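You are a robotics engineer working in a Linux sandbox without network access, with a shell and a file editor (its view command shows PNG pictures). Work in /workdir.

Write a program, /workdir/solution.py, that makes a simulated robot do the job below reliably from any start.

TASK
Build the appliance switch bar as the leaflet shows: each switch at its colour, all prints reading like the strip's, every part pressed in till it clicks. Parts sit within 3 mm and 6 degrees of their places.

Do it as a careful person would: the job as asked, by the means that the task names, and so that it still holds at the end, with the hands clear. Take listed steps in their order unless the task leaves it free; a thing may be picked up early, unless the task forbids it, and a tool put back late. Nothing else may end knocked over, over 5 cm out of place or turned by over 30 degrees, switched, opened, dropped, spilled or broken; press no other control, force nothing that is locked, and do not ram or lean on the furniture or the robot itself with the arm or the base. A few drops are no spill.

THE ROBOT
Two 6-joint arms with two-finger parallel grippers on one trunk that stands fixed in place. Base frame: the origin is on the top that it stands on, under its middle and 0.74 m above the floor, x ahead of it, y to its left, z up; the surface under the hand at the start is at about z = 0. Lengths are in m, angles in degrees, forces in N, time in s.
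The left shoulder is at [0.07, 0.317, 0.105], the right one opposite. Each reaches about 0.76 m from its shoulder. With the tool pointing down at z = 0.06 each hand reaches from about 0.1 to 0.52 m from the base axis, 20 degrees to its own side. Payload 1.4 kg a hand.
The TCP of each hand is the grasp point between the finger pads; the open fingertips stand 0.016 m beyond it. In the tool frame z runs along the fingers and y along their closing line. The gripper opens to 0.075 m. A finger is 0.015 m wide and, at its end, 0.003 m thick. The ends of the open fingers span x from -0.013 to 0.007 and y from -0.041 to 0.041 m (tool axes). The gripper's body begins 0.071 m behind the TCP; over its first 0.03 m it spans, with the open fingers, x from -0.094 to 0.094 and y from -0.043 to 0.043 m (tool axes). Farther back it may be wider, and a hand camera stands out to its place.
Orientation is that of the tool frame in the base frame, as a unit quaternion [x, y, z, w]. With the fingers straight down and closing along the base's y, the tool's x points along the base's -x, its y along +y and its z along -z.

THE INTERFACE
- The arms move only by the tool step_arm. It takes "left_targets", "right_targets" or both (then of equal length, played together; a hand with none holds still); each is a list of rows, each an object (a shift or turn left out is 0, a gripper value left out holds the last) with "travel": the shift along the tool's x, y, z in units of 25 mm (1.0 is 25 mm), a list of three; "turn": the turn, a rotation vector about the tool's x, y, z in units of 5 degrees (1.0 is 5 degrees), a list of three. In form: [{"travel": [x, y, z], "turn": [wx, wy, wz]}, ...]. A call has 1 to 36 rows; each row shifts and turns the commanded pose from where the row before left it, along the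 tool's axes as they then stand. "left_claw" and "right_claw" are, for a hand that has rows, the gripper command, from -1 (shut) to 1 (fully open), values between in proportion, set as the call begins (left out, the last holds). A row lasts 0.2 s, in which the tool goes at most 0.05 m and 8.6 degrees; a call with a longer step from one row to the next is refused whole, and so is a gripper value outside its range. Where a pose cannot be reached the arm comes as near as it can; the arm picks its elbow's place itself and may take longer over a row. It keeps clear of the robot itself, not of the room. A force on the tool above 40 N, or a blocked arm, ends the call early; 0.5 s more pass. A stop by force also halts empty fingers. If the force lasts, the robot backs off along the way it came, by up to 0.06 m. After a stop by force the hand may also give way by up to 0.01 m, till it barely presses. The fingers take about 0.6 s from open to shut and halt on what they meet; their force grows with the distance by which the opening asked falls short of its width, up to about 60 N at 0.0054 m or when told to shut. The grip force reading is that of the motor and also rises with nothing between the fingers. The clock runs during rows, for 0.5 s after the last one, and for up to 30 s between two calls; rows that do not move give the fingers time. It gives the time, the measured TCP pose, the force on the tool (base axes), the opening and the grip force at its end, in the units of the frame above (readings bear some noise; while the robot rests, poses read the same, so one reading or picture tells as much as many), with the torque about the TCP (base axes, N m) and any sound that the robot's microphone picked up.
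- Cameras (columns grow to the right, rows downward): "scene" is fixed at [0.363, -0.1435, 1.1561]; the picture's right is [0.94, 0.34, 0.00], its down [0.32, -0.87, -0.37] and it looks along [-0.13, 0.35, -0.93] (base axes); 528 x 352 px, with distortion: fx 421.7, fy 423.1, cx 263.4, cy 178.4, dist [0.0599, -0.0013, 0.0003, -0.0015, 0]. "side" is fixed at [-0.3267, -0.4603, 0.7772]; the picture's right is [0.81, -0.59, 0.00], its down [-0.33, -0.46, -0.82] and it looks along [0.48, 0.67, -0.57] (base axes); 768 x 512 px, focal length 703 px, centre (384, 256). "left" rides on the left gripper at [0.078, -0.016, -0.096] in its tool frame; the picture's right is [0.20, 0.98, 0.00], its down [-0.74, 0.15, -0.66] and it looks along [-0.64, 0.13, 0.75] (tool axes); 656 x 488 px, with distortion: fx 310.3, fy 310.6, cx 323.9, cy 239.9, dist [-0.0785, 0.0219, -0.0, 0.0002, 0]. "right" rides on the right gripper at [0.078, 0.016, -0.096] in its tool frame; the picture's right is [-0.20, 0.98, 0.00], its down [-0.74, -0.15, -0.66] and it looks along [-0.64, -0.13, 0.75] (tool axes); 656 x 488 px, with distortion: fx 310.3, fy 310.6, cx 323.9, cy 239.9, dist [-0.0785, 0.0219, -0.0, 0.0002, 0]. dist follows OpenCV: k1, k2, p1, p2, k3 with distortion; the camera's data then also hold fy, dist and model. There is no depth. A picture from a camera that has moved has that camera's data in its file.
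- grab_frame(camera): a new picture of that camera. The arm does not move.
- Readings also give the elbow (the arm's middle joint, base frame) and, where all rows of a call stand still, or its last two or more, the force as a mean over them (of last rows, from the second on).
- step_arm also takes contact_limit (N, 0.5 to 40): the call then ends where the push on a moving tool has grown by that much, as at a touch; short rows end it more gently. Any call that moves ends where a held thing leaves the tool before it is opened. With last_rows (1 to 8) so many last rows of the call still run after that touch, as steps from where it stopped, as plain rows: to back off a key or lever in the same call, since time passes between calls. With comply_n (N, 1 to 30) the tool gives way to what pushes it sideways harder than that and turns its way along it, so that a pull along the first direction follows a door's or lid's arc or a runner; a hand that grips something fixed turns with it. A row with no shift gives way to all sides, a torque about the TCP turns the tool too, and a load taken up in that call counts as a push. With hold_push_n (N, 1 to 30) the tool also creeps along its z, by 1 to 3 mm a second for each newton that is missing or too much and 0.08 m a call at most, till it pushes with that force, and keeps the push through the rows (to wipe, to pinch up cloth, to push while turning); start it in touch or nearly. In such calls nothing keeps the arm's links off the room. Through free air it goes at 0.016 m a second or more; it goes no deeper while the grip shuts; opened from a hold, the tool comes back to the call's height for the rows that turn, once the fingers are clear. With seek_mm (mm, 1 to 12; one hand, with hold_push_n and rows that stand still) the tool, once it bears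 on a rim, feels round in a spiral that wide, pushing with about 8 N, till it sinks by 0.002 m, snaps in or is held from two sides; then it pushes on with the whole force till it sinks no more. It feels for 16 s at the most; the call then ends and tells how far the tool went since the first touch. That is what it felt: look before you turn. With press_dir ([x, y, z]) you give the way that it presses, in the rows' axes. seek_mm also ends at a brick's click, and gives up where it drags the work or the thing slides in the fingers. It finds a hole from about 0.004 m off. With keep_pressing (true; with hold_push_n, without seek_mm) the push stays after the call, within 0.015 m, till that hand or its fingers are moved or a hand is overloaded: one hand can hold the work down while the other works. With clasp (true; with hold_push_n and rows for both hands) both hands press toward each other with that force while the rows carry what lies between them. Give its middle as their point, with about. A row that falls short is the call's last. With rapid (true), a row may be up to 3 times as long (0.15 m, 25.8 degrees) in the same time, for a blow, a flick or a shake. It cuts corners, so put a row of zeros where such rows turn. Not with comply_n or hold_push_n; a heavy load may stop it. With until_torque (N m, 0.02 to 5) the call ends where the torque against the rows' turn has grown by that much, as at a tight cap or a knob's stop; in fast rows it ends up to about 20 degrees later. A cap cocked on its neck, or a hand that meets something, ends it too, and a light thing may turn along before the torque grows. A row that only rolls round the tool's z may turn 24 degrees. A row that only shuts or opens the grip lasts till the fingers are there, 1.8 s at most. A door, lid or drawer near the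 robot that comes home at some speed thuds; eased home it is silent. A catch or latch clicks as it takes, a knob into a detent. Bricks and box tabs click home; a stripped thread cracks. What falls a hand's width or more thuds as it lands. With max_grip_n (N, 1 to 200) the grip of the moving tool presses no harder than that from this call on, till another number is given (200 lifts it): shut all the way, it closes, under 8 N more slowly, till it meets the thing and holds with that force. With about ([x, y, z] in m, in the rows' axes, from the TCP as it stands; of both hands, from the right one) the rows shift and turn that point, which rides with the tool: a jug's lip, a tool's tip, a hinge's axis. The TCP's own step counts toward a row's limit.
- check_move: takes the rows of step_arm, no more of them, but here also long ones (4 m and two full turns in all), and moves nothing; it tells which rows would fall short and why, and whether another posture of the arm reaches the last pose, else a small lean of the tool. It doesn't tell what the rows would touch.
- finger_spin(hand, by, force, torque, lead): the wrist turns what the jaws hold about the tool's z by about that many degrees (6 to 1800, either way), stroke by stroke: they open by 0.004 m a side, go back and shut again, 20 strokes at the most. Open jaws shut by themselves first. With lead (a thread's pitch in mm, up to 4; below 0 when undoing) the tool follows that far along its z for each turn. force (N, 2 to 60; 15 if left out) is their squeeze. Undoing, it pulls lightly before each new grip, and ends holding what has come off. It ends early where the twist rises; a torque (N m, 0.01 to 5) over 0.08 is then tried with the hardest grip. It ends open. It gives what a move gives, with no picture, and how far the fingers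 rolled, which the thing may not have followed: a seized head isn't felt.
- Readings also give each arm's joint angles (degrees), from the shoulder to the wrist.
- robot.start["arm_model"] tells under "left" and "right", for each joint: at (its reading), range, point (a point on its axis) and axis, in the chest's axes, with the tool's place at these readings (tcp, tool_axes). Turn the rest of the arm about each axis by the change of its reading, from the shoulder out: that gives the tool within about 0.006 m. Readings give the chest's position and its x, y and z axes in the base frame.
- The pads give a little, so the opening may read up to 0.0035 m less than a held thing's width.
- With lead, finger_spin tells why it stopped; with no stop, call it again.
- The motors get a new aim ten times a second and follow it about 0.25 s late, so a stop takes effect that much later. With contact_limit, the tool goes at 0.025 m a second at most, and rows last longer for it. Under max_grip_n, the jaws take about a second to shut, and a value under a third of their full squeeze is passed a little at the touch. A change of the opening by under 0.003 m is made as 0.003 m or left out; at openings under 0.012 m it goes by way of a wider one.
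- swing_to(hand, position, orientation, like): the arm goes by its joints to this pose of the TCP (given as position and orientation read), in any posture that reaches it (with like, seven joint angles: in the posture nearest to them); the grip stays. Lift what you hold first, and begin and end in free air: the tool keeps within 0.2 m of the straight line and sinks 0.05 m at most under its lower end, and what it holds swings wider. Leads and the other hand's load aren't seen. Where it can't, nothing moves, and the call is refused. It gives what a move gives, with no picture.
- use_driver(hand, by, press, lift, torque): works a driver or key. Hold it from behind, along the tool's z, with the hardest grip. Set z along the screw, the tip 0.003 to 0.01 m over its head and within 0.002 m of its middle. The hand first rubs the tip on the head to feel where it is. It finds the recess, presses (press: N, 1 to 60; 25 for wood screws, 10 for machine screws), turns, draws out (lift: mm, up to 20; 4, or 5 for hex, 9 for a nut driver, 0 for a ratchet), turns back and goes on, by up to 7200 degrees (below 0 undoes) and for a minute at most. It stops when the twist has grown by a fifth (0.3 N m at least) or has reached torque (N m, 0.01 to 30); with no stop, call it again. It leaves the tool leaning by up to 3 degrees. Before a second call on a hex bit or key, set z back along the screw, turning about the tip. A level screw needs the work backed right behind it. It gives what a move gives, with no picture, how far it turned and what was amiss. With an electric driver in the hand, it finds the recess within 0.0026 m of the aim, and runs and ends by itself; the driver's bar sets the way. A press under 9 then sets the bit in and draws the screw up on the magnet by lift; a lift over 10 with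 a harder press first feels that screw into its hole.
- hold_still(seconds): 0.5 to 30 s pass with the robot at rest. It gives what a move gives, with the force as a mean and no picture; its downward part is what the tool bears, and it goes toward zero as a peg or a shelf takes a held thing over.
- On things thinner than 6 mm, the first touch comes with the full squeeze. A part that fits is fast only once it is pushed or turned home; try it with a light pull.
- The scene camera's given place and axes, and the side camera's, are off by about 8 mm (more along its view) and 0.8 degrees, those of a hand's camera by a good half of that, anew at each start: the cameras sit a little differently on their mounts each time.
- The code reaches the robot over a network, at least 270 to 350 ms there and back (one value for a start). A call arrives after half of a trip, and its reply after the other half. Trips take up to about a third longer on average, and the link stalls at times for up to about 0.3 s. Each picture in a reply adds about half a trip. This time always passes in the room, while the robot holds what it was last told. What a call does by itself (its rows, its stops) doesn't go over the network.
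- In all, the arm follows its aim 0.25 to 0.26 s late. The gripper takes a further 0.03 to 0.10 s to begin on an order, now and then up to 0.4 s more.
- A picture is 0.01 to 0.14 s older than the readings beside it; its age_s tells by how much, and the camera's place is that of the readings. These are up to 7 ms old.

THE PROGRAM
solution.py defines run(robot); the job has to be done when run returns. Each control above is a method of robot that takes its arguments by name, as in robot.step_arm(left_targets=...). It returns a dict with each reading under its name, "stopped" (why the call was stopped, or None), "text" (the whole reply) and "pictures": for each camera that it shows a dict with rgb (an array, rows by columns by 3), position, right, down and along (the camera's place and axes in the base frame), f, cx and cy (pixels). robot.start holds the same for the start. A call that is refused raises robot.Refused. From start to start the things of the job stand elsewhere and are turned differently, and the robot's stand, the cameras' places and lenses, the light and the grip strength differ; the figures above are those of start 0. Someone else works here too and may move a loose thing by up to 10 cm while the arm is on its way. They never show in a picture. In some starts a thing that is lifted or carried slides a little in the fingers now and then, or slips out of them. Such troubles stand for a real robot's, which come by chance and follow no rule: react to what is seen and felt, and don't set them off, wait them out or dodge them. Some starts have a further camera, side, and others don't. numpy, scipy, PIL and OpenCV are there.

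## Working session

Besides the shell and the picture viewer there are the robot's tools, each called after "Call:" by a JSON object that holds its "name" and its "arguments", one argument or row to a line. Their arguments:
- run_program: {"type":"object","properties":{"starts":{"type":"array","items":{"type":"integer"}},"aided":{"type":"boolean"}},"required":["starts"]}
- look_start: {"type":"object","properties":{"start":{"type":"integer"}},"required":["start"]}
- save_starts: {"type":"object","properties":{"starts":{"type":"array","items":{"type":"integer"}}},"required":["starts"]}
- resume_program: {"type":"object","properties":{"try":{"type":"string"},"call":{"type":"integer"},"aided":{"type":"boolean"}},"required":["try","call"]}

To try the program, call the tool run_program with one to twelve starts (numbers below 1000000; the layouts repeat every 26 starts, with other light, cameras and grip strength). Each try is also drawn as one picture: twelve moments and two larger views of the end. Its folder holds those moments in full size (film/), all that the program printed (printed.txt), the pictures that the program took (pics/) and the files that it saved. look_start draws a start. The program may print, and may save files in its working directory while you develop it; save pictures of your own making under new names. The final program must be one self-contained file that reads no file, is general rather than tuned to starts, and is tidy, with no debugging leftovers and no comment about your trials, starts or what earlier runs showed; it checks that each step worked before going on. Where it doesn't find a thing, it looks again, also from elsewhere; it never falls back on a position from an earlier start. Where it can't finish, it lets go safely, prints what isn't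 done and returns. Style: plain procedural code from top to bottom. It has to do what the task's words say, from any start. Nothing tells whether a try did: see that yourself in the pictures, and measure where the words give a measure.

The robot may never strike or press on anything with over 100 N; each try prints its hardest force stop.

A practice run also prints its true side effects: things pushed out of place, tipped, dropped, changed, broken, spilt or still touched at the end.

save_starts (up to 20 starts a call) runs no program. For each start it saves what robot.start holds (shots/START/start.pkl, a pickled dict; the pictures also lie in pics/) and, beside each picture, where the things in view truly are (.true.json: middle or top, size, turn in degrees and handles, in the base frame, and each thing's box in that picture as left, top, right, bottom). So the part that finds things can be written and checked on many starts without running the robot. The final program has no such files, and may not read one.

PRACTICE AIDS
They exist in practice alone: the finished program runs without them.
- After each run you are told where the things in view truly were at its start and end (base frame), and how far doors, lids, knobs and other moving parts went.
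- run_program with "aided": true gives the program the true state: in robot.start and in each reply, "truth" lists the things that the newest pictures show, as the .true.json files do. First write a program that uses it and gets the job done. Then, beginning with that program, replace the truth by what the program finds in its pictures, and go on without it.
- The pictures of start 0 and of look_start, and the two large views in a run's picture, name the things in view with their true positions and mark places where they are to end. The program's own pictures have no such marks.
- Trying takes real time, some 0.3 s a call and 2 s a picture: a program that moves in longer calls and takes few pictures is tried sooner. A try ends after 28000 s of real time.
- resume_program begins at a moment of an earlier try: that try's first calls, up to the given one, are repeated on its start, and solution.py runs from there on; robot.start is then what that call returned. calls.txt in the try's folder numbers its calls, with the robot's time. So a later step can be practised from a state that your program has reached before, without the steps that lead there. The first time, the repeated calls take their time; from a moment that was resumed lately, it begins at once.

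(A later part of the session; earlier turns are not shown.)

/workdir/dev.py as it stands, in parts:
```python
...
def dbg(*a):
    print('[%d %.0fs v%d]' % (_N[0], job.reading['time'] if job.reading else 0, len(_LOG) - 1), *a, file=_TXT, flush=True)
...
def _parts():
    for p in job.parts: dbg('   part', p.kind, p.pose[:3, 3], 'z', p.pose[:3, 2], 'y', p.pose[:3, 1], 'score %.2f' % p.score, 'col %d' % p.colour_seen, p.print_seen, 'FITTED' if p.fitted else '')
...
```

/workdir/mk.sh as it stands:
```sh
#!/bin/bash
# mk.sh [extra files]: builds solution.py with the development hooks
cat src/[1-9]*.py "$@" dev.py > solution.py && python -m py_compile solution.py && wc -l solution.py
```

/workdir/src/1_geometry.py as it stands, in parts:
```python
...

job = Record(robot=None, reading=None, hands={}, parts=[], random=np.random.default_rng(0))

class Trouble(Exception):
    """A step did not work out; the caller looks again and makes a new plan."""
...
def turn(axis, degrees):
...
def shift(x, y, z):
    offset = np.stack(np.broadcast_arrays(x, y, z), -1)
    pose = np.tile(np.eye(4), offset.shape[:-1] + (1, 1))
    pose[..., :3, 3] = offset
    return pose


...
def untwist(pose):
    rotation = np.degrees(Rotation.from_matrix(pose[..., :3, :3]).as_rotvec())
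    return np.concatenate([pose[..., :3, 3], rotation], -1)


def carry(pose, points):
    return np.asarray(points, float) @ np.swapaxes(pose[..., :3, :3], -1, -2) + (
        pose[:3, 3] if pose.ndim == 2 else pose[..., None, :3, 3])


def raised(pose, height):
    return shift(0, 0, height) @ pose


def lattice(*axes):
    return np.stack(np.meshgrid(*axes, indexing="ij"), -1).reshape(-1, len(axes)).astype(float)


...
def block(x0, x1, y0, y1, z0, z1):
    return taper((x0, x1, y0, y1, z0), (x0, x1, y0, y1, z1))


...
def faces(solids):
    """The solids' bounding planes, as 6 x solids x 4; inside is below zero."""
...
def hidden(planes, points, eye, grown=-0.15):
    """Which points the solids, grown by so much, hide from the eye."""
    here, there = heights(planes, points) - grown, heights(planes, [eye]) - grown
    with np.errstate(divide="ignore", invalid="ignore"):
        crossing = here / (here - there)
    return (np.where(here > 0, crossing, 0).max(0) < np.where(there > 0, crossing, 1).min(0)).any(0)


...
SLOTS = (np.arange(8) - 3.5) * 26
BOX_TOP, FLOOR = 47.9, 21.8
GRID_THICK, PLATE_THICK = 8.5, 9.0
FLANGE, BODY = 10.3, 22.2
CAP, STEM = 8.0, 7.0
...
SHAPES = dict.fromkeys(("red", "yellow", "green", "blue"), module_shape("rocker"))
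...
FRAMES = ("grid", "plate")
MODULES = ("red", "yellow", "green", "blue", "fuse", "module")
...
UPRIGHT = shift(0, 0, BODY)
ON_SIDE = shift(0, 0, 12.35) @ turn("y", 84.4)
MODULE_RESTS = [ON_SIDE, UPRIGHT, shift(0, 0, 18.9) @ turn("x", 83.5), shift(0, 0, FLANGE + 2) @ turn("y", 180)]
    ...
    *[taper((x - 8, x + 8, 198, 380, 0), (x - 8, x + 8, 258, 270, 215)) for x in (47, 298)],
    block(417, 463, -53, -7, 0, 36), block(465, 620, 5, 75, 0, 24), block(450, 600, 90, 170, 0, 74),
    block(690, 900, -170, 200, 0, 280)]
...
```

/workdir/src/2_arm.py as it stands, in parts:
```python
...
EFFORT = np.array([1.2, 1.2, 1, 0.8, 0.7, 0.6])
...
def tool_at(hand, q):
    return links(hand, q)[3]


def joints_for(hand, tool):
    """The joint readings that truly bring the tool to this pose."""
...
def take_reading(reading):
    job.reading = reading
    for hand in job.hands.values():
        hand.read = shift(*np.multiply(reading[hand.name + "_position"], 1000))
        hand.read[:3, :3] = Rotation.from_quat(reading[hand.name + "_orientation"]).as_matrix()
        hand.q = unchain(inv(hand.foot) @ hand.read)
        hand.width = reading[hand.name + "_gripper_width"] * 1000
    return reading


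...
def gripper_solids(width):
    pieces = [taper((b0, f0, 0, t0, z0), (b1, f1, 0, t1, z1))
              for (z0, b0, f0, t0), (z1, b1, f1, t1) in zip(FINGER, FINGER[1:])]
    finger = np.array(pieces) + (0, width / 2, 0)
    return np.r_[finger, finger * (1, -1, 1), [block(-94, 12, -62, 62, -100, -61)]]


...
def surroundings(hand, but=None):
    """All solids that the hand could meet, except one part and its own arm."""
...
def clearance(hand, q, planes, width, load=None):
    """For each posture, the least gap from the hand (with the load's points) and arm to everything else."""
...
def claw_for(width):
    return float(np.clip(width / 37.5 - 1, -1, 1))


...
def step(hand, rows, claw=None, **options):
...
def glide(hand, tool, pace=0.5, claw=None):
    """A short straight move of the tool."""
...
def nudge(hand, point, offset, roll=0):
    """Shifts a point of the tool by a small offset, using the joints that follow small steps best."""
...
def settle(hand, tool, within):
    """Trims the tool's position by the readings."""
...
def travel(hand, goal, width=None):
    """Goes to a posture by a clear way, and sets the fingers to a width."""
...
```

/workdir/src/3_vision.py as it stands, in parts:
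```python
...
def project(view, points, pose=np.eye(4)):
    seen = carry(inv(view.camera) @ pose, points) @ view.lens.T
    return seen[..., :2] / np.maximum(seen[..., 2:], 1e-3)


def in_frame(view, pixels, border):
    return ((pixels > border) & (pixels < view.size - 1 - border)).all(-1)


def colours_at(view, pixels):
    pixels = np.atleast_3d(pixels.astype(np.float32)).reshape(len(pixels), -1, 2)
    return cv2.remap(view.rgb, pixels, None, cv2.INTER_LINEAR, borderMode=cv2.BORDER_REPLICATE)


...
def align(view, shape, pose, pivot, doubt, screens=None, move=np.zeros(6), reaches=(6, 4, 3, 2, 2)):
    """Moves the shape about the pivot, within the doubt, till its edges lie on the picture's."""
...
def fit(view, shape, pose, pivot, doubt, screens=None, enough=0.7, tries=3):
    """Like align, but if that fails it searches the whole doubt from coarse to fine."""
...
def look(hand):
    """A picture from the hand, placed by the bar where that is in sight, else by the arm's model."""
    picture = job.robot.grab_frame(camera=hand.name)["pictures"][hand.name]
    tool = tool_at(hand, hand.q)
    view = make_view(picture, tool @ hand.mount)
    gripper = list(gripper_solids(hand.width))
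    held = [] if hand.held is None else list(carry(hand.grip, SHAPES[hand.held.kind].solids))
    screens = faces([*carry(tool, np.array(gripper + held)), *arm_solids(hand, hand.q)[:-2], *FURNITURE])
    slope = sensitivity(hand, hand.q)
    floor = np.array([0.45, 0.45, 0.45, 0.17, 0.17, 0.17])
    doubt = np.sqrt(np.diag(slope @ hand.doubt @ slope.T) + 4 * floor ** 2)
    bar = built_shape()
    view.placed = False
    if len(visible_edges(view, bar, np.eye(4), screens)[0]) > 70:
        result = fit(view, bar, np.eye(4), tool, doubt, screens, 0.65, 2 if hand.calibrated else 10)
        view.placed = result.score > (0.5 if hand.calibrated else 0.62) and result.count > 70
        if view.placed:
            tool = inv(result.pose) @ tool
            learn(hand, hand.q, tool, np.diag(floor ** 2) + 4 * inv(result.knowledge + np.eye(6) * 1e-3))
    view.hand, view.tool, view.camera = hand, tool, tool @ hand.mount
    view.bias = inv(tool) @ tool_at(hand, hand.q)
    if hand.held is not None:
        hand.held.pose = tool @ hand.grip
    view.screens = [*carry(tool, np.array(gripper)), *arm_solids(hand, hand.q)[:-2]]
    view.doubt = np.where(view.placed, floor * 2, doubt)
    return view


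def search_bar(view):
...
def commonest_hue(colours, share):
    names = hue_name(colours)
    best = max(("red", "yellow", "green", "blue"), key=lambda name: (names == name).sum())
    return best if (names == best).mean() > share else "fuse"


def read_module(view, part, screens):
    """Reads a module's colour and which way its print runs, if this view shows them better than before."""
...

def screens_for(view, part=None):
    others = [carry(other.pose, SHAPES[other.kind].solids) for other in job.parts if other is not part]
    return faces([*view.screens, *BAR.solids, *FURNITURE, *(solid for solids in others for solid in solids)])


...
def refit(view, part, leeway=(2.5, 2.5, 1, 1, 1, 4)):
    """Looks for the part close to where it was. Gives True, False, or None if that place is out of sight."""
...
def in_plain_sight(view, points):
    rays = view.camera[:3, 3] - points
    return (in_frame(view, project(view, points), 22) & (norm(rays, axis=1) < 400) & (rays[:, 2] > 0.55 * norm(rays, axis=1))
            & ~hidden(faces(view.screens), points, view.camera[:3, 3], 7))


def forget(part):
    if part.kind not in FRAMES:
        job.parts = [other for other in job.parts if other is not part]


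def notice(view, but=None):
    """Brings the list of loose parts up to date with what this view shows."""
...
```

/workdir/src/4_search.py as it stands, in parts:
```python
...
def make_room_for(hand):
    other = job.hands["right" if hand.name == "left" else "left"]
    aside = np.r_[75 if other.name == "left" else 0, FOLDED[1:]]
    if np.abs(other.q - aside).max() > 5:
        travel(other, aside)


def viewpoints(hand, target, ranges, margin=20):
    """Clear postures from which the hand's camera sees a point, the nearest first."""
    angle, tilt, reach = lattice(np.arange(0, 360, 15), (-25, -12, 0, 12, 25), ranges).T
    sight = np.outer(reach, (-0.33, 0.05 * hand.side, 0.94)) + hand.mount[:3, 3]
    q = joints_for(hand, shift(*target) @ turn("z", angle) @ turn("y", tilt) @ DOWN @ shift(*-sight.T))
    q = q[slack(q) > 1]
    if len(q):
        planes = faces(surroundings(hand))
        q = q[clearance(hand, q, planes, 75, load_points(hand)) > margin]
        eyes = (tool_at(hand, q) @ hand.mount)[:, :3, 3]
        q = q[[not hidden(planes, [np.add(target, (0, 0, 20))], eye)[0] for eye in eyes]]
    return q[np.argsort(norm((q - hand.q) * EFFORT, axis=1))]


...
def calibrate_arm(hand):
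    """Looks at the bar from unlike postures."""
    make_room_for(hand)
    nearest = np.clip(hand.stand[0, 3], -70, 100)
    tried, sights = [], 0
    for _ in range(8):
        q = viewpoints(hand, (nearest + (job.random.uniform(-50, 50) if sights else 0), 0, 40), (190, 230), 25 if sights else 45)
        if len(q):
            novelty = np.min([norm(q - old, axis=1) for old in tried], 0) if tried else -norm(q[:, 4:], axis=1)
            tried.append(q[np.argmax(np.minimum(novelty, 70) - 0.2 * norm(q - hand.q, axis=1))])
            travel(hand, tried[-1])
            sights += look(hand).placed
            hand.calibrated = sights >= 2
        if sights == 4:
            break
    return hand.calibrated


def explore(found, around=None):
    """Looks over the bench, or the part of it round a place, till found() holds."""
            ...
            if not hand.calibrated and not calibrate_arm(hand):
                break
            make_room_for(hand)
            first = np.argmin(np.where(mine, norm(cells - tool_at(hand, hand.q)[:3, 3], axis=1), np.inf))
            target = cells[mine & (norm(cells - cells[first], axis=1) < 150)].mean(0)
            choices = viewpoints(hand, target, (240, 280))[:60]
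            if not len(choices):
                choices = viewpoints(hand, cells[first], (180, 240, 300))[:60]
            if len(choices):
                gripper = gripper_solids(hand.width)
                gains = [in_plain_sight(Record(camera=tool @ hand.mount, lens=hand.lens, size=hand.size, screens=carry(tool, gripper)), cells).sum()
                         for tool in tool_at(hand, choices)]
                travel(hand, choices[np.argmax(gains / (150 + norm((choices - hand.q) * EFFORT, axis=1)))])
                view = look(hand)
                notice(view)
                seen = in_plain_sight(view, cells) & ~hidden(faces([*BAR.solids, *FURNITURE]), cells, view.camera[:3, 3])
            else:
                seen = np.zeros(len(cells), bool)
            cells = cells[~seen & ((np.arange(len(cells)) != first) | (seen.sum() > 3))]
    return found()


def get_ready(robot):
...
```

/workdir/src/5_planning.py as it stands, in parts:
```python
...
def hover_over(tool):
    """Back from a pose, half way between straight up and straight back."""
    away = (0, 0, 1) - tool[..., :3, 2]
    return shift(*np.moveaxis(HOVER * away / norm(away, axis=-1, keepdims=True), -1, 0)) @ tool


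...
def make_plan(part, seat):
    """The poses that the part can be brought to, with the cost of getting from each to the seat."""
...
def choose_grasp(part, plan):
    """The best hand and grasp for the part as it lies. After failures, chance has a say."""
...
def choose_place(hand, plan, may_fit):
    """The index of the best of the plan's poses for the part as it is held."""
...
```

```bash
cd /workdir; python - <<'EOF'
s=open('src/1_geometry.py').read()
s=s.replace('parts=[], random','parts=[], clicks=0, strip=[[] for _ in range(8)],\n             random')
s=s.replace('ON_SIDE = shift(0, 0, 12.35) @ turn("y", 84.4)','ON_SIDE = shift(0, 0, 12.35) @ turn("y", -84.4)')
s=s.replace("block(417, 463, -53, -7, 0, 36), block(465, 620, 5, 75, 0, 24)","block(417, 463, -53, -7, 0, 36), block(465, 620, -70, 75, 0, 24)")
open('src/1_geometry.py','w').write(s)
s=open('src/2_arm.py').read()
s=s.replace('''    job.reading = reading
    for hand in job.hands.values():
        hand.read''','''    job.reading = reading
    job.clicks += any(sound in str(reading.get("heard")) for sound in ("snap", "click"))
    for hand in job.hands.values():
        hand.read''')
open('src/2_arm.py','w').write(s)
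s=open('src/3_vision.py').read()
s=s.replace('''def screens_for(view, part=None):''','''def read_strip(view):
    """Notes the colour of the strip's mark at each slot that is in full view; a fuse has none."""
    screens = screens_for(view)
    for x, votes in zip(SLOTS, job.strip):
        points = lattice(x + np.arange(-8, 9, 4), (-38, -35.5), [18.2])
        pixels = project(view, points)
        if in_frame(view, pixels, 4).all() and not hidden(screens, points, view.camera[:3, 3]).any():
            votes.append(commonest_hue(colours_at(view, pixels), 0.5))


def screens_for(view, part=None):''')
s=s.replace('''    view.doubt = np.where(view.placed, floor * 2, doubt)
''','''    view.doubt = np.where(view.placed, floor * 2, doubt)
    if view.placed:
        read_strip(view)
''')
open('src/3_vision.py','w').write(s)
s=open('src/4_search.py').read()
s=s.replace('''def viewpoints(''','''def reach_any(hand, postures):
    """Goes to the first of some postures that there is a clear way to."""
    for q in postures[:4]:
        try:
            travel(hand, q, 75)
            return True
        except Trouble:
            continue
    return False


def viewpoints(''')
s=s.replace('''            tried.append(q[np.argmax(np.minimum(novelty, 70) - 0.2 * norm(q - hand.q, axis=1))])
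            travel(hand, tried[-1])
            sights += look(hand).placed
''','''            reach_any(hand, q[np.argsort(0.2 * norm(q - hand.q, axis=1) - np.minimum(novelty, 70))])
            tried.append(hand.q)
            sights += look(hand).placed
''')
old=s[s.index("            if len(choices):\n                gripper"):s.index("                view = look(hand)\n                notice(view)")]
s=s.replace(old,'''            gripper = gripper_solids(75)
            gains = [in_plain_sight(Record(camera=tool @ hand.mount, lens=hand.lens, size=hand.size, screens=carry(tool, gripper)), cells).sum()
                     for tool in tool_at(hand, choices)] if len(choices) else []
            if reach_any(hand, choices[np.argsort(-np.divide(gains, 150 + norm((choices - hand.q) * EFFORT, axis=1)))]):
''')
open('src/4_search.py','w').write(s)
EOF
cat > src/6_handling.py <<'EOF'


# ---------------------------------------------------------------- picking up and setting down

def set_fingers(hand, width, **options):
    step(hand, np.zeros((1, 6)), claw_for(width), **options)


def check_hold(hand, leeway=(0.4, 0.3, 0.4, 0.4, 0.5, 0.4)):
    """Looks how the part sits in the fingers, where it may have slid."""
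    part, view = hand.held, look(hand)
    if hand.width < hand.grasp.width - 9:
        raise Trouble("the part has left the fingers")
    shape, screens, pads = SHAPES[part.kind], screens_for(view, part), view.tool @ shift(0, 0, 10)
    steady = align(view, shape, part.pose, pads, leeway, screens)
    slid = fit(view, shape, part.pose, pads, (3, 0.8, 3, 1.5, 6, 1.5), screens, 0.72)
    result = slid if slid.score > steady.score + 0.1 else steady
    dbg('  hold %.2f %.2f' % (steady.score, slid.score), 'n', result.count, 'w %.1f' % hand.width, untwist(inv(part.pose) @ result.pose))
    if result.score < 0.45:
        raise Trouble("the part is not seen in the fingers")
    part.pose = result.pose
    if part.kind in MODULES:
        read_module(view, part, screens)
    hand.grip = inv(view.tool) @ part.pose
    return view


def pick_up(hand, part, grasp):
    """Touches nothing if a close look at the part calls for a new plan."""
    make_room_for(hand)
    travel(hand, joints_for(hand, hover_over(part.pose @ grasp.tool)), grasp.opening)
    before, kind, view = part.pose, part.kind, look(hand)
    there = refit(view, part)
    dbg('  refit', there, '%.2f' % part.score, part.kind, untwist(inv(before) @ part.pose))
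    if there is False:
        forget(part)
    notice(view, part)
    if there is None:
        raise Trouble("the part is out of sight")
    change = untwist(inv(before) @ part.pose)
    if not there or part.kind != kind or norm(change[:3]) > 7 or norm(change[3:]) > 12:
        return
    tool = part.pose @ grasp.tool @ view.bias
    glide(hand, tool)
    dbg('  arrive', tool_at(hand, hand.q)[:3, 3] - tool[:3, 3], 'dq', hand.q - hand.aim, 'q', hand.q.round(), 'gap', clearance(hand, hand.q[None], faces(surroundings(hand, part)), hand.width), job.reading[hand.name + '_contact_force'])
    if settle(hand, tool, 1.2) > 3:
        raise Trouble("the fingers did not get round the part")
    set_fingers(hand, 0, max_grip_n=40 if part.kind == "grommet" else 55)
    dbg('  grip', tool_at(hand, hand.q)[:3, 3] - tool[:3, 3], 'w %.1f' % hand.width, 'of', grasp.width, job.reading[hand.name + '_grasp_force'])
    hand.held, hand.grasp = part, grasp
    hand.grip = inv(tool_at(hand, hand.q) @ inv(view.bias)) @ part.pose
    hand.grip = shift(0, -(hand.grip @ grasp.tool)[1, 3], 0) @ hand.grip
    glide(hand, raised(tool, 18))
    check_hold(hand, (1.2, 0.7, 1.2, 1, 1, 1))


def let_go(hand, width):
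    """Opens the fingers and backs off."""
    hand.held.pose = tool_at(hand, hand.q) @ hand.grip
    set_fingers(hand, width)
    hand.held = None
    glide(hand, hover_over(tool_at(hand, hand.q)))


def set_down(hand, pose):
    part = hand.held
    travel(hand, joints_for(hand, hover_over(pose @ inv(hand.grip))))
    view = check_hold(hand)
    notice(view)
    pose = min((pose, pose @ turn("z", 180)), key=lambda each: norm(each - part.pose))
    tool = pose @ inv(hand.grip) @ view.bias
    glide(hand, tool)
    dbg('  down', tool_at(hand, hand.q)[:3, 3] - tool[:3, 3], job.reading[hand.name + '_contact_force'])
    let_go(hand, hand.grasp.opening)


# ---------------------------------------------------------------- fitting

def line_up(hand, pose, tip):
    """Brings the held part to a pose, by pictures that show both it and the bar."""
    reach = 120 if hand.held.kind in FRAMES else 0 if hand.held.kind == "grommet" else 19
    for attempt in range(5):
        view = check_hold(hand)
        tool = pose @ inv(hand.grip) @ view.bias
        error = untwist(inv(pose @ shift(*tip)) @ hand.held.pose @ shift(*tip))
        dbg('  line', np.round(error, 1).tolist(), view.placed)
        if abs(error[5]) > 90 and reach:
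            raise Trouble("the print runs the other way")
        if attempt == 4 or view.placed and max(norm(error[:2]), abs(error[2]) / 3, abs(np.radians(error[5])) * reach) < 0.7:
            return view
        if norm(error[:3]) > 3 or norm(error[3:5]) > 2:
            glide(hand, tool)
            settle(hand, tool, 0.7)
        else:
            nudge(hand, carry(hand.grip, tip), -pose[:3, :3] @ error[:3] * (1, 1, 0.5), error[5] * (reach > 0))


def push_till_click(hand):
    """Pushes down on what the hand touches, harder and harder, and eases off again."""
    start, clicks = tool_at(hand, hand.q), job.clicks
    before = job.reading[hand.name + "_contact_force"][2]
    for depth in range(6, 70, 5):
        glide(hand, raised(start, -depth))
        force, sunk = job.reading[hand.name + "_contact_force"][2], start[2, 3] - tool_at(hand, hand.q)[2, 3]
        dbg('   push', depth, 'f %.1f' % (force - before), 'moved', tool_at(hand, hand.q)[:3, 3] - start[:3, 3])
        if job.clicks > clicks or force > 33 or sunk > 5:
            break
    glide(hand, tool_at(hand, hand.q))
    return job.clicks > clicks


def insert(hand, seat):
    part = hand.held
    depth = {"grommet": STEM, "grid": 7, "plate": 13}.get(part.kind, BODY)
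    travel(hand, joints_for(hand, hover_over(seat @ inv(hand.grip))))
    view = line_up(hand, raised(seat, depth + 3), (0, 0, -depth * (part.kind not in FRAMES)))
    start = tool_at(hand, hand.aim)
    lag = start[2, 3] - tool_at(hand, hand.q)[2, 3]
    above, read = part.pose[2, 3] - seat[2, 3], tool_at(hand, hand.q)
    for height in sorted({max(depth - 8, -1), -1}, reverse=True):
        glide(hand, raised(start, height - above - lag), 0.25)
        reached = above + tool_at(hand, hand.q)[2, 3] - read[2, 3]
        dbg('   enter', height, 'reached %.1f' % reached, (tool_at(hand, hand.q) - read)[:2, 3], job.reading[hand.name + '_contact_force'])
        if reached > height + 6:
            glide(hand, raised(start, 5))
            raise Trouble("the part did not go in")
    clicked = push_till_click(hand)
    let_go(hand, hand.grasp.width + 5)
    view = look(hand)
    result = fit(view, SHAPES[part.kind], seat, seat, (2, 2, 4, 3, 3, 3), screens_for(view, part))
    dbg('  SEATED', part.kind, clicked, '%.2f' % result.score, untwist(inv(seat) @ result.pose))
    part.pose, part.fitted = seat, True
EOF
cat > src/7_job.py <<'EOF'


# ---------------------------------------------------------------- the job

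def next_part(seats):
    """The handiest loose part for one of the open seats, and that seat's index."""
    held = [hand.held for hand in job.hands.values() if hand.held is not None]
    for unread in (False, True):
        pairs = [(norm(part.pose[:3, 3] - seat[:3, 3]) + 200 * part.failures - 500 * (part.pose[2, 2] > 0.9), k, part)
                 for part in held or job.parts if not part.fitted for k, (kind, seat) in enumerate(seats)
                 if part.kind == ("module" if unread and kind in MODULES else kind)]
        if pairs:
            return min(pairs, key=lambda pair: pair[0])[1:]
    return (0, held[0]) if held else None


def recover(hand):
    """After trouble: rises clear and, if the part has left the fingers, looks for it."""
    set_fingers(hand, 0 if hand.held else hand.width)
    place = tool_at(hand, hand.q)
    if hand.held is not None and hand.width < hand.grasp.width - 9:
        forget(hand.held)
        hand.held, count = None, len(job.parts)
        glide(hand, hover_over(place), claw=1)
        notice(look(hand))
        explore(lambda: len(job.parts) > count, place[:3, 3])
    elif place[2, 3] < 90:
        glide(hand, hover_over(place))


def fill(seats):
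    """Fits a part to each of the seats, given as (kind, pose)."""
    for _ in range(16 * len(seats)):
        if not explore(lambda: next_part(seats) is not None):
            raise Trouble("a part was not found")
        index, part = next_part(seats)
        kind, seat = seats[index]
        hand = next((hand for hand in job.hands.values() if hand.held is part), None)
        try:
            plan = make_plan(part, seat)
            if hand is None:
                hand, grasp = choose_grasp(part, plan)
                dbg('PICK', part.kind, 'for', kind, 'at', part.pose[:3, 3], hand.name, 'cost', grasp.cost, 'from', -grasp.tool[:3, 2], 'x', grasp.tool[:3, 0])
                pick_up(hand, part, grasp)
            if hand.held is part:
                place = choose_place(hand, plan, part.kind == kind and (kind not in MODULES or part.print_seen))
                dbg('PLACE', part.kind, plan.poses[place][:3, 3], plan.poses[place][2, :3], plan.is_seat[place], part.print_seen)
                if plan.is_seat[place]:
                    insert(hand, plan.poses[place])
                    del seats[index]
                else:
                    set_down(hand, plan.poses[place])
        except Trouble as trouble:
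            dbg('TROUBLE', trouble)
            part.failures += 1
            if hand is not None:
                recover(hand)
        if not seats:
            return
    raise Trouble("too many attempts")


def run(robot):
    get_ready(robot)
    explore(lambda: len(job.parts) >= 12)
    dbg([''.join(v[0] for v in votes) for votes in job.strip]); _parts()
    top = BOX_TOP + GRID_THICK
    fill([("grommet", shift(x, 0, FLOOR)) for x in (-60, 60)])
    fill([("grid", shift(0, 0, BOX_TOP))])
    fill([(kind, shift(x, 0, top)) for kind, x in zip(("red", "blue", "green", "yellow"), SLOTS[::2])])
    fill([("fuse", shift(x, 0, top)) for x in SLOTS[1::2]])
    fill([("plate", shift(0, 0, top))])
    dbg([''.join(v[0] for v in votes) for votes in job.strip])
    make_room_for(job.hands["right"])
EOF
./mk.sh; cat > lg.sh <<'EOF'
#!/bin/bash
# lg.sh RUN pattern : filtered log
for d in runs/$1*; do echo "== $d"; grep -E "${2:-TROUBLE|SEATED|Error|real time}" $d/dev.txt | cut -c1-${3:-150}; done
EOF
chmod +x lg.sh
```

```text
1393 solution.py
```

Call:
{"name": "run_program", "arguments": {
  "starts": [6,12,18]
}}

```text
start 6: the program ran to its end; ended at 293 s after 189 calls; force stops 0; side effects: none; picture: runs/013_start6/film.png
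truly, at the start (base frame, m): cable grommet middle [0.321, 0.098, 0.008], turned -81.0 degrees; cable grommet middle [0.109, -0.083, 0.008], turned -51.0 degrees; grid frame middle [0.42, 0.465, 0.017], turned -90.0 degrees; red oven switch module middle [0.173, 0.207, 0.012], turned 10.0 degrees; blue fridge switch module middle [0.191, 0.418, 0.012], turned 154.0 degrees; green washer switch module middle [0.36, 0.262, 0.012], turned 179.0 degrees; yellow hood switch module middle [0.156, 0.603, 0.012], turned -175.0 degrees; fuse module middle [0.32, 0.526, 0.012], turned 46.0 degrees; fuse module middle [0.259, 0.605, 0.012], turned -47.0 degrees; fuse module middle [0.179, 0.05, 0.012], turned -88.0 degrees; fuse module middle [0.179, 0.504, 0.012], turned -110.0 degrees; clip-on face plate middle [0.42, 0.155, 0.017], turned -90.0 degrees; red tap valve middle [0.415, -0.25, 0.035], turned -90.0 degrees; cross handle middle [0.33, -0.265, 0.007], turned -100.0 degrees; blue tap valve middle [0.415, -0.18, 0.035], turned -90.0 degrees; spout bush middle [0.33, -0.175, 0.011], turned -90.0 degrees
truly, at the end (base frame, m): cable grommet middle [0.285, 0.25, 0.025], turned -35.0 degrees; cable grommet middle [0.285, 0.37, 0.024], turned 7.0 degrees; grid frame middle [0.285, 0.31, 0.053], turned -90.0 degrees; red oven switch module middle [0.105, 0.003, 0.012], turned 87.0 degrees; blue fridge switch module middle [0.191, 0.418, 0.012], turned 154.0 degrees; green washer switch module middle [0.36, 0.262, 0.012], turned 179.0 degrees; yellow hood switch module middle [0.156, 0.603, 0.012], turned -175.0 degrees; fuse module middle [0.32, 0.526, 0.012], turned 46.0 degrees; fuse module middle [0.259, 0.605, 0.012], turned -47.0 degrees; fuse module middle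 [0.179, 0.05, 0.012], turned -88.0 degrees; fuse module middle [0.179, 0.504, 0.012], turned -110.0 degrees; clip-on face plate middle [0.42, 0.155, 0.017], turned -90.0 degrees; pillar base ring middle [0.245, -0.275, 0.004], turned -90.0 degrees; cross handle middle [0.33, -0.265, 0.007], turned -100.0 degrees; blue index button middle [0.245, -0.2, 0.008], turned -90.0 degrees; spout bush middle [0.33, -0.175, 0.011], turned -90.0 degrees
Traceback (most recent call last):
  File "solution.py", line 1389, in run
    try: _run(_Spy(robot))
         ~~~~^^^^^^^^^^^^^
  File "solution.py", line 1352, in run
    fill([(kind, shift(x, 0, top)) for kind, x in zip(("red", "blue", "green", "yellow"), SLOTS[::2])])
    ~~~~^^^^^^^^^^^^^^^^^^^^^^^^^^^^^^^^^^^^^^^^^^^^^^^^^^^^^^^^^^^^^^^^^^^^^^^^^^^^^^^^^^^^^^^^^^^^^^^
  File "solution.py", line 1342, in fill
    raise Trouble("too many attempts")
<run_path>.Trouble: too many attempts

start 12: the program ran to its end; ended at 944 s after 214 calls; force stops 0; side effects: none; picture: runs/013_start12/film.png
truly, at the start (base frame, m): cable grommet middle [0.201, 0.227, 0.008], turned 150.0 degrees; cable grommet middle [0.272, -0.008, 0.008], turned -129.0 degrees; grid frame middle [0.42, 0.465, 0.017], turned -90.0 degrees; red oven switch module middle [0.209, 0.04, 0.012], turned 20.0 degrees; blue fridge switch module middle [0.153, 0.629, 0.012], turned -72.0 degrees; green washer switch module middle [0.318, 0.545, 0.012], turned 60.0 degrees; yellow hood switch module middle [0.228, 0.634, 0.012], turned -3.0 degrees; fuse module middle [0.179, 0.378, 0.012], turned -17.0 degrees; fuse module middle [0.345, 0.693, 0.012], turned -73.0 degrees; fuse module middle [0.323, -0.07, 0.012], turned -96.0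 degrees; fuse module middle [0.1, 0.7, 0.012], turned 47.0 degrees; clip-on face plate middle [0.42, 0.155, 0.017], turned -90.0 degrees; red tap valve middle [0.415, -0.25, 0.035], turned -90.0 degrees; cross handle middle [0.33, -0.265, 0.007], turned -100.0 degrees; blue tap valve middle [0.415, -0.18, 0.035], turned -90.0 degrees; spout bush middle [0.33, -0.175, 0.011], turned -90.0 degrees
truly, at the end (base frame, m): cable grommet middle [0.285, 0.25, 0.025], turned 150.0 degrees; cable grommet middle [0.285, 0.37, 0.024], turned -81.0 degrees; grid frame middle [0.285, 0.31, 0.053], turned -90.0 degrees; red oven switch module middle [0.147, 0.108, 0.012], turned -30.0 degrees; blue fridge switch module middle [0.153, 0.629, 0.012], turned -72.0 degrees; green washer switch module middle [0.318, 0.545, 0.012], turned 60.0 degrees; yellow hood switch module middle [0.228, 0.634, 0.012], turned -3.0 degrees; fuse module middle [0.179, 0.378, 0.012], turned -17.0 degrees; fuse module middle [0.345, 0.693, 0.012], turned -73.0 degrees; fuse module middle [0.323, -0.07, 0.012], turned -96.0 degrees; fuse module middle [0.1, 0.7, 0.012], turned 47.0 degrees; clip-on face plate middle [0.42, 0.155, 0.017], turned -90.0 degrees; pillar base ring middle [0.245, -0.275, 0.004], turned -90.0 degrees; cross handle middle [0.33, -0.265, 0.007], turned -100.0 degrees; blue index button middle [0.245, -0.2, 0.008], turned -90.0 degrees; spout bush middle [0.33, -0.175, 0.011], turned -90.0 degrees
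Traceback (most recent call last):
  File "solution.py", line 1389, in run
    try: _run(_Spy(robot))
         ~~~~^^^^^^^^^^^^^
  File "solution.py", line 1352, in run
    fill([(kind, shift(x, 0, top)) for kind, x in zip(("red", "blue", "green", "yellow"), SLOTS[::2])])
    ~~~~^^^^^^^^^^^^^^^^^^^^^^^^^^^^^^^^^^^^^^^^^^^^^^^^^^^^^^^^^^^^^^^^^^^^^^^^^^^^^^^^^^^^^^^^^^^^^^^
  File "solution.py", line 1342, in fill
    raise Trouble("too many attempts")
<run_path>.Trouble: too many attempts

start 18: the program ran to its end; ended at 593 s after 368 calls; force stops 0; side effects: none; picture: runs/013_start18/film.png
truly, at the start (base frame, m): cable grommet middle [0.269, -0.035, 0.008], turned -57.0 degrees; cable grommet middle [0.327, 0.089, 0.008], turned -161.0 degrees; grid frame middle [0.42, 0.465, 0.017], turned -90.0 degrees; red oven switch module middle [0.259, 0.082, 0.012], turned 168.0 degrees; blue fridge switch module middle [0.337, 0.606, 0.012], turned 158.0 degrees; green washer switch module middle [0.284, 0.686, 0.012], turned -102.0 degrees; yellow hood switch module middle [0.275, 0.517, 0.012], turned 30.0 degrees; fuse module middle [0.139, 0.472, 0.012], turned 46.0 degrees; fuse module middle [0.414, 0.669, 0.012], turned -2.0 degrees; fuse module middle [0.363, -0.077, 0.012], turned 57.0 degrees; fuse module middle [0.251, 0.592, 0.012], turned 48.0 degrees; clip-on face plate middle [0.42, 0.155, 0.017], turned -90.0 degrees; red tap valve middle [0.415, -0.25, 0.035], turned -90.0 degrees; cross handle middle [0.33, -0.265, 0.007], turned -100.0 degrees; blue tap valve middle [0.415, -0.18, 0.035], turned -90.0 degrees; spout bush middle [0.33, -0.175, 0.011], turned -90.0 degrees
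truly, at the end (base frame, m): cable grommet middle [0.285, 0.37, 0.024], turned 8.0 degrees; cable grommet middle [0.285, 0.25, 0.024], turned -98.0 degrees; grid frame middle [0.285, 0.31, 0.053], turned -90.0 degrees; red oven switch module middle [0.285, 0.401, 0.053], turned -90.0 degrees; blue fridge switch module middle [0.337, 0.606, 0.012], turned 158.0 degrees; green washer switch module middle [0.285, 0.297, 0.053], turned -91.0 degrees; yellow hood switch module middle [0.285, 0.245, 0.053], turned -91.0 degrees; fuse module middle [0.139, 0.472, 0.012], turned 46.0 degrees; fuse module middle [0.414, 0.669, 0.012], turned -2.0 degrees; fuse module middle [0.363, -0.077, 0.012], turned 57.0 degrees; fuse module middle [0.251, 0.592, 0.012], turned 48.0 degrees; clip-on face plate middle [0.42, 0.155, 0.017], turned -90.0 degrees; pillar base ring middle [0.245, -0.275, 0.004], turned -90.0 degrees; cross handle middle [0.33, -0.265, 0.007], turned -100.0 degrees; blue index button middle [0.245, -0.2, 0.008], turned -90.0 degrees; spout bush middle [0.33, -0.175, 0.011], turned -90.0 degrees
raceback (most recent call last):
  File "solution.py", line 1389, in run
    try: _run(_Spy(robot))
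         ~~~~^^^^^^^^^^^^^
  File "solution.py", line 1352, in run
    fill([(kind, shift(x, 0, top)) for kind, x in zip(("red", "blue", "green", "yellow"), SLOTS[::2])])
    ~~~~^^^^^^^^^^^^^^^^^^^^^^^^^^^^^^^^^^^^^^^^^^^^^^^^^^^^^^^^^^^^^^^^^^^^^^^^^^^^^^^^^^^^^^^^^^^^^^^
  File "solution.py", line 1317, in fill
    raise Trouble("a part was not found")
<run_path>.Trouble: a part was not found
```

```bash
cd /workdir; for s in 6 12 18; do echo "=== $s"; grep -E "TROUBLE|SEATED|REPLY|PICK|\['" runs/013_start$s/dev.txt | grep -v "heard" | cut -c1-135 | uniq -f3 | head -24; done; grep -E "push|enter|heard" runs/013_start18/dev.txt | cut -c1-100 | sed -n '1,50p'
```

```text
=== 6
[29 58s v11] ['rrrr', 'fffff', 'bb', 'ffffff', 'gggggg', 'ffffff', 'yyyyyy', 'ffffff']
[29 58s v11] PICK grommet for grommet at [212.   36.1   6.4] left cost 0.0 from [-0.2 -0.   1. ] x [-1.   0.  -0.2]
[42 80s v14] PICK grommet for grommet at [238.6  20.    7.1] left cost 0.0 from [-0.2 -0.   1. ] x [-1.   0.  -0.2]
[71 114s v21]   SEATED grommet False 0.76 [ 0.9 -0.2  0.4 -0.2  0.2  0. ]
[71 114s v21] PICK grommet for grommet at [ 394.1 -176.3    7. ] left cost 0.0 from [ 0.2 -0.   1. ] x [-1.   0.   0.2]
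[84 138s v24] PICK grommet for grommet at [318.1 -78.6   6.1] left cost 0.0 from [-0.2 -0.   1. ] x [-1.   0.  -0.2]
[97 159s v27] PICK grommet for grommet at [261.1  -2.1   5.4] left cost 0.0 from [-0.2 -0.   1. ] x [-1.   0.  -0.2]
[109 177s v30] PICK grommet for grommet at [257.5   0.3   3.7] left cost 0.0 from [-0.2 -0.   1. ] x [-1.   0.  -0.2]
[120 193s v33] PICK grommet for grommet at [261.4  -0.9   7. ] left cost 0.0 from [-0.2 -0.   1. ] x [-1.   0.  -0.2]
[150 229s v40]   SEATED grommet False 0.81 [ 0.3 -0.  -0.9 -0.3  0.4  0. ]
[150 229s v40] PICK grid for grid at [-155.  135.   12.] left cost 0.0 from [-0. -0.  1.] x [1. 0. 0.]
[174 261s v45]   SEATED grid True 0.94 [ 0.   0.2  0.9  0.1  0.1 -0.2]
[174 261s v45] PICK red for red at [ 103.5 -116.2   11.2] left cost 8 from [ 0.7 -0.   0.7] x [-0.7  0.   0.7]
[184 275s v47]   REPLY step_arm None | ["left hand out of reach, approached as far as the arm can: row 14 (row 14: the arm can't take t
[189 289s v48]   REPLY step_arm None | ['left hand out of reach, approached as far as the arm can: row 19 (row 19: joint 4 at its end (
[189 293s v48] TROUBLE no grasp leads to the seat
=== 12
[39 79s v16] ['rrrrr', 'fffff', 'bbfbfbb', 'fffffff', 'ggfggfg', 'fffffff', 'yyyy', 'ffff']
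[39 79s v16] PICK grommet for grommet at [ 83.1 -84.2   5.6] left cost 0.0 from [-0.2 -0.   1. ] x [-1.   0.  -0.2]
[66 116s v22]   SEATED grommet False 0.78 [ 0.7 -0.3  0.1 -0.5  0.  -0. ]
[66 116s v22] PICK grommet for grommet at [321.2 -13.4   5. ] left cost 0.0 from [-0.2 -0.   1. ] x [-1.   0.  -0.2]
[80 138s v25] PICK grommet for grommet at [239.2  20.2   6.5] left cost 0.0 from [-0.2 -0.   1. ] x [-1.   0.  -0.2]
[105 170s v30]   SEATED grommet True 0.86 [ 0.4  0.  -0.9 -0.4  0.4  0. ]
[105 170s v30] PICK grid for grid at [-156.9  134.2   13.3] left cost 0.0 from [-0. -0.  1.] x [1. 0. 0.]
[130 204s v36]   SEATED grid True 0.91 [ 0.7  0.   0.4 -0.1  0.  -0.1]
[130 204s v36] PICK red for red at [272.3 -80.6  11.9] left cost 0 from [ 1.  -0.   0.1] x [-0.1  0.   1. ]
[143 229s v39] PICK red for red at [ 201.1 -141.5   11.9] left cost 0 from [ 0.7 -0.   0.7] x [ 0.7  0.  -0.7]
[145 240s v39]   REPLY step_arm None | ["left hand out of reach, approached as far as the arm can: row 4 (row 4: the arm would meet the
[147 242s v40]   REPLY step_arm None | ["left hand out of reach, approached as far as the arm can: row 1 (row 1: the arm would meet the
[147 243s v40] TROUBLE the fingers did not get round the part
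[149 244s v40]   REPLY step_arm None | ['left hand out of reach, approached as far as the arm can: row 10 (row 10: joint 4 at its end (
[149 247s v40] PICK red for red at [ 199.4 -141.6   12.3] left cost 0 from [ 0.7 -0.   0.7] x [ 0.7  0.  -0.7]
[150 247s v40]   REPLY step_arm None | ['left hand out of reach, approached as far as the arm can: row 1 (row 1: joint 4 at its end (1 
[152 254s v41] TROUBLE the fingers did not get round the part
[153 255s v41] PICK red for red at [ 198.9 -140.9   11.7] left cost 1 from [ 0.7 -0.   0.7] x [ 0.7  0.  -0.7]
[153 255s v41] TROUBLE no clear way for the arm
[154 262s v41] PICK red for red at [ 198.9 -140.9   11.7] left cost 0 from [ 0.7 -0.   0.7] x [ 0.7  0.  -0.7]
[154 262s v41] TROUBLE no clear way for the arm
[155 271s v41] PICK red for red at [ 198.9 -140.9   11.7] left cost 0 from [ 0.7 -0.   0.7] x [ 0.7  0.  -0.7]
[155 271s v41] TROUBLE no clear way for the arm
[156 280s v41] PICK red for red at [ 198.9 -140.9   11.7] left cost 0 from [ 0.7 -0.   0.7] x [ 0.7  0.  -0.7]
=== 18
[41 82s v17] ['rrr', 'fffff', 'bbbbb', 'ffffffff', 'ggggggf', 'fffffff', 'yyyyyy', 'ffffff']
[41 82s v17] PICK grommet for grommet at [221.6  42.    6.6] left cost 0.0 from [-0.2 -0.   1. ] x [-1.   0.  -0.2]
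[43 86s v18] PICK grommet for grommet at [253.4  46.4   6.3] left cost 0.0 from [-0.2 -0.   1. ] x [-1.   0.  -0.2]
[45 89s v19] PICK grommet for grommet at [346.1 -17.3   5. ] left cost 0.0 from [-0.2 -0.   1. ] x [-1.   0.  -0.2]
[57 108s v22] PICK grommet for grommet at [292.   51.    5.2] left cost 0.0 from [-0.2 -0.   1. ] x [-1.   0.  -0.2]
[65 119s v24]   REPLY step_arm stopped in row 3 (left hand): the held thing left the tool; the commanded pose is now the measured one |
[65 121s v24] TROUBLE the arm was stopped: stopped in row 3 (left hand): the held thing left the tool; the commanded pose is now the me
[69 126s v25] PICK grommet for grommet at [277.8  39.8   6.3] left cost 0.0 from [-0.2 -0.   1. ] x [-1.   0.  -0.2]
[82 146s v28] PICK grommet for grommet at [259.3  40.    7. ] left cost 0.0 from [-0.2 -0.   1. ] x [-1.   0.  -0.2]
[93 163s v31] PICK grommet for grommet at [261.3  39.3   7.4] left cost 0.0 from [-0.2 -0.   1. ] x [-1.   0.  -0.2]
[104 180s v34] PICK grommet for grommet at [260.4  40.8   7.2] left cost 0.0 from [-0.2 -0.   1. ] x [-1.   0.  -0.2]
[115 197s v37] PICK grommet for grommet at [261.5  39.4   7.9] left cost 0.0 from [-0.2 -0.   1. ] x [-1.   0.  -0.2]
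[142 232s v43]   SEATED grommet True 0.79 [ 0.2 -0.2 -0.4 -0.2  0.5  0. ]
[142 232s v43] PICK grommet for grommet at [339.9 -19.6   4.4] left cost 0.0 from [-0.2 -0.   1. ] x [-1.   0.  -0.2]
[154 252s v46] PICK grommet for grommet at [338.9 -18.7   6.6] left cost 0.0 from [-0.2 -0.   1. ] x [-1.   0.  -0.2]
[176 283s v51]   SEATED grommet True 0.87 [ 0.4 -0.4 -0.6 -0.2  0.6 -0. ]
[176 283s v51] PICK grid for grid at [-153.2  134.2   13.9] left cost 0.0 from [-0. -0.  1.] x [1. 0. 0.]
[200 316s v57]   SEATED grid True 0.92 [ 1.1  0.   0.9 -0.1  0.1 -0. ]
[200 316s v57] PICK yellow for yellow at [-205.8  -15.3   10.8] left cost 1 from [ 0.7 -0.   0.7] x [-0.7  0.   0.7]
[214 343s v60] PICK yellow for yellow at [-220.2  -80.7   20.6] left cost 0 from [-0. -0.  1.] x [-1.  0. -0.]
[237 379s v65]   SEATED yellow True 0.89 [ 0.2 -0.1  0.2  0.9 -0.5 -0.4]
[237 379s v65] PICK red for red at [229.1 -20.5  10.7] left cost 0 from [ 1.  -0.   0.1] x [ 0.1  0.  -1. ]
[250 404s v68] PICK red for red at [218.9  39.6  10.7] left cost 0 from [ 0.7 -0.   0.7] x [ 0.7  0.  -0.7]
[263 429s v71] PICK red for red at [260.2  -0.5  21. ] left cost 0 from [-0. -0.  1.] x [1. 0. 0.]
[134 222s v42]    enter -1.0 reached 0.2 [-0.1  0.9] [0.0, -0.4, 5.7]
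[135 223s v42]    push 6 f 2.1 moved [-0.1  0.2 -0.2]
[136 224s v42]    push 11 f 8.4 moved [-0.3  0.5 -0.5]
[137 225s v42]    push 16 f 11.4 moved [-0.6  0.7 -0.7]
[138 225s v42]   REPLY step_arm None | ['heard: snap'] ['heard']
[138 226s v42]    push 21 f 15.8 moved [-0.4  0.2 -1.8]
[169 275s v50]    enter -1.0 reached -0.1 [0.3 1.4] [-0.1, 0.8, 3.2]
[170 276s v50]    push 6 f 3.9 moved [-0.5  0.  -0.3]
[171 277s v50]    push 11 f 9.6 moved [ 0.1  0.2 -0.6]
[172 277s v50]   REPLY step_arm None | ['heard: snap'] ['heard']
[172 278s v50]    push 16 f 14.3 moved [-0.2 -0.3 -1.7]
[173 278s v50]   REPLY step_arm None | ['heard: pop'] ['heard']
[174 280s v50]   REPLY step_arm None | ['heard: snap'] ['heard']
[192 306s v56]    enter -1 reached 2.2 [-0.1  0.8] [0.6, 1.1, 6.9]
[193 308s v56]    push 6 f -1.1 moved [ 0.9 -0.3  0. ]
[194 309s v56]    push 11 f 5.7 moved [ 1.6 -0.6 -1. ]
[195 310s v56]    push 16 f 8.8 moved [ 1.7 -0.4 -1.3]
[196 310s v56]   REPLY step_arm None | ['heard: snap'] ['heard']
[196 311s v56]    push 21 f 12.4 moved [ 1.4  0.  -2.4]
[229 369s v64]    enter 14.2 reached 13.0 [-0.   0.1] [-0.5, -0.6, 0.6]
[230 371s v64]    enter -1 reached 0.9 [-0.5  0.2] [-0.8, 0.2, 5.8]
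[231 372s v64]    push 6 f 2.5 moved [-0.6  0.1 -0.1]
[232 373s v64]    push 11 f 7.7 moved [-0.6  0.1 -0.4]
[233 373s v64]   REPLY step_arm None | ['heard: snap'] ['heard']
[233 374s v64]    push 16 f 10.3 moved [-0.6 -0.2 -1.4]
[288 462s v78]    enter 14.2 reached 18.3 [-1.4 -0.2] [-0.7, 1.3, 6.7]
[289 464s v78]    enter -1 reached -0.5 [-1.4  0.1] [0.1, 0.6, 4.3]
[290 465s v78]    push 6 f 4.1 moved [-0.4 -0.3 -0.4]
[291 466s v78]    push 11 f 8.2 moved [-0.3 -0.3 -0.7]
[292 466s v78]   REPLY step_arm None | ['heard: snap'] ['heard']
[292 467s v78]    push 16 f 10.9 moved [-0.5 -0.7 -1.9]
[342 548s v92]    enter 14.2 reached 12.0 [-0.1  0.7] [-0.2, -0.6, 1.0]
[343 550s v92]    enter -1 reached 1.2 [-1.3  0.9] [0.4, 0.4, 7.8]
[344 551s v92]    push 6 f 1.0 moved [-0.5  0.1 -0.2]
[345 552s v92]    push 11 f 5.5 moved [-0.8  0.2 -0.6]
[346 552s v92]   REPLY step_arm None | ['heard: snap'] ['heard']
[346 553s v92]    push 16 f 8.6 moved [-0.4 -0.1 -1.8]
```

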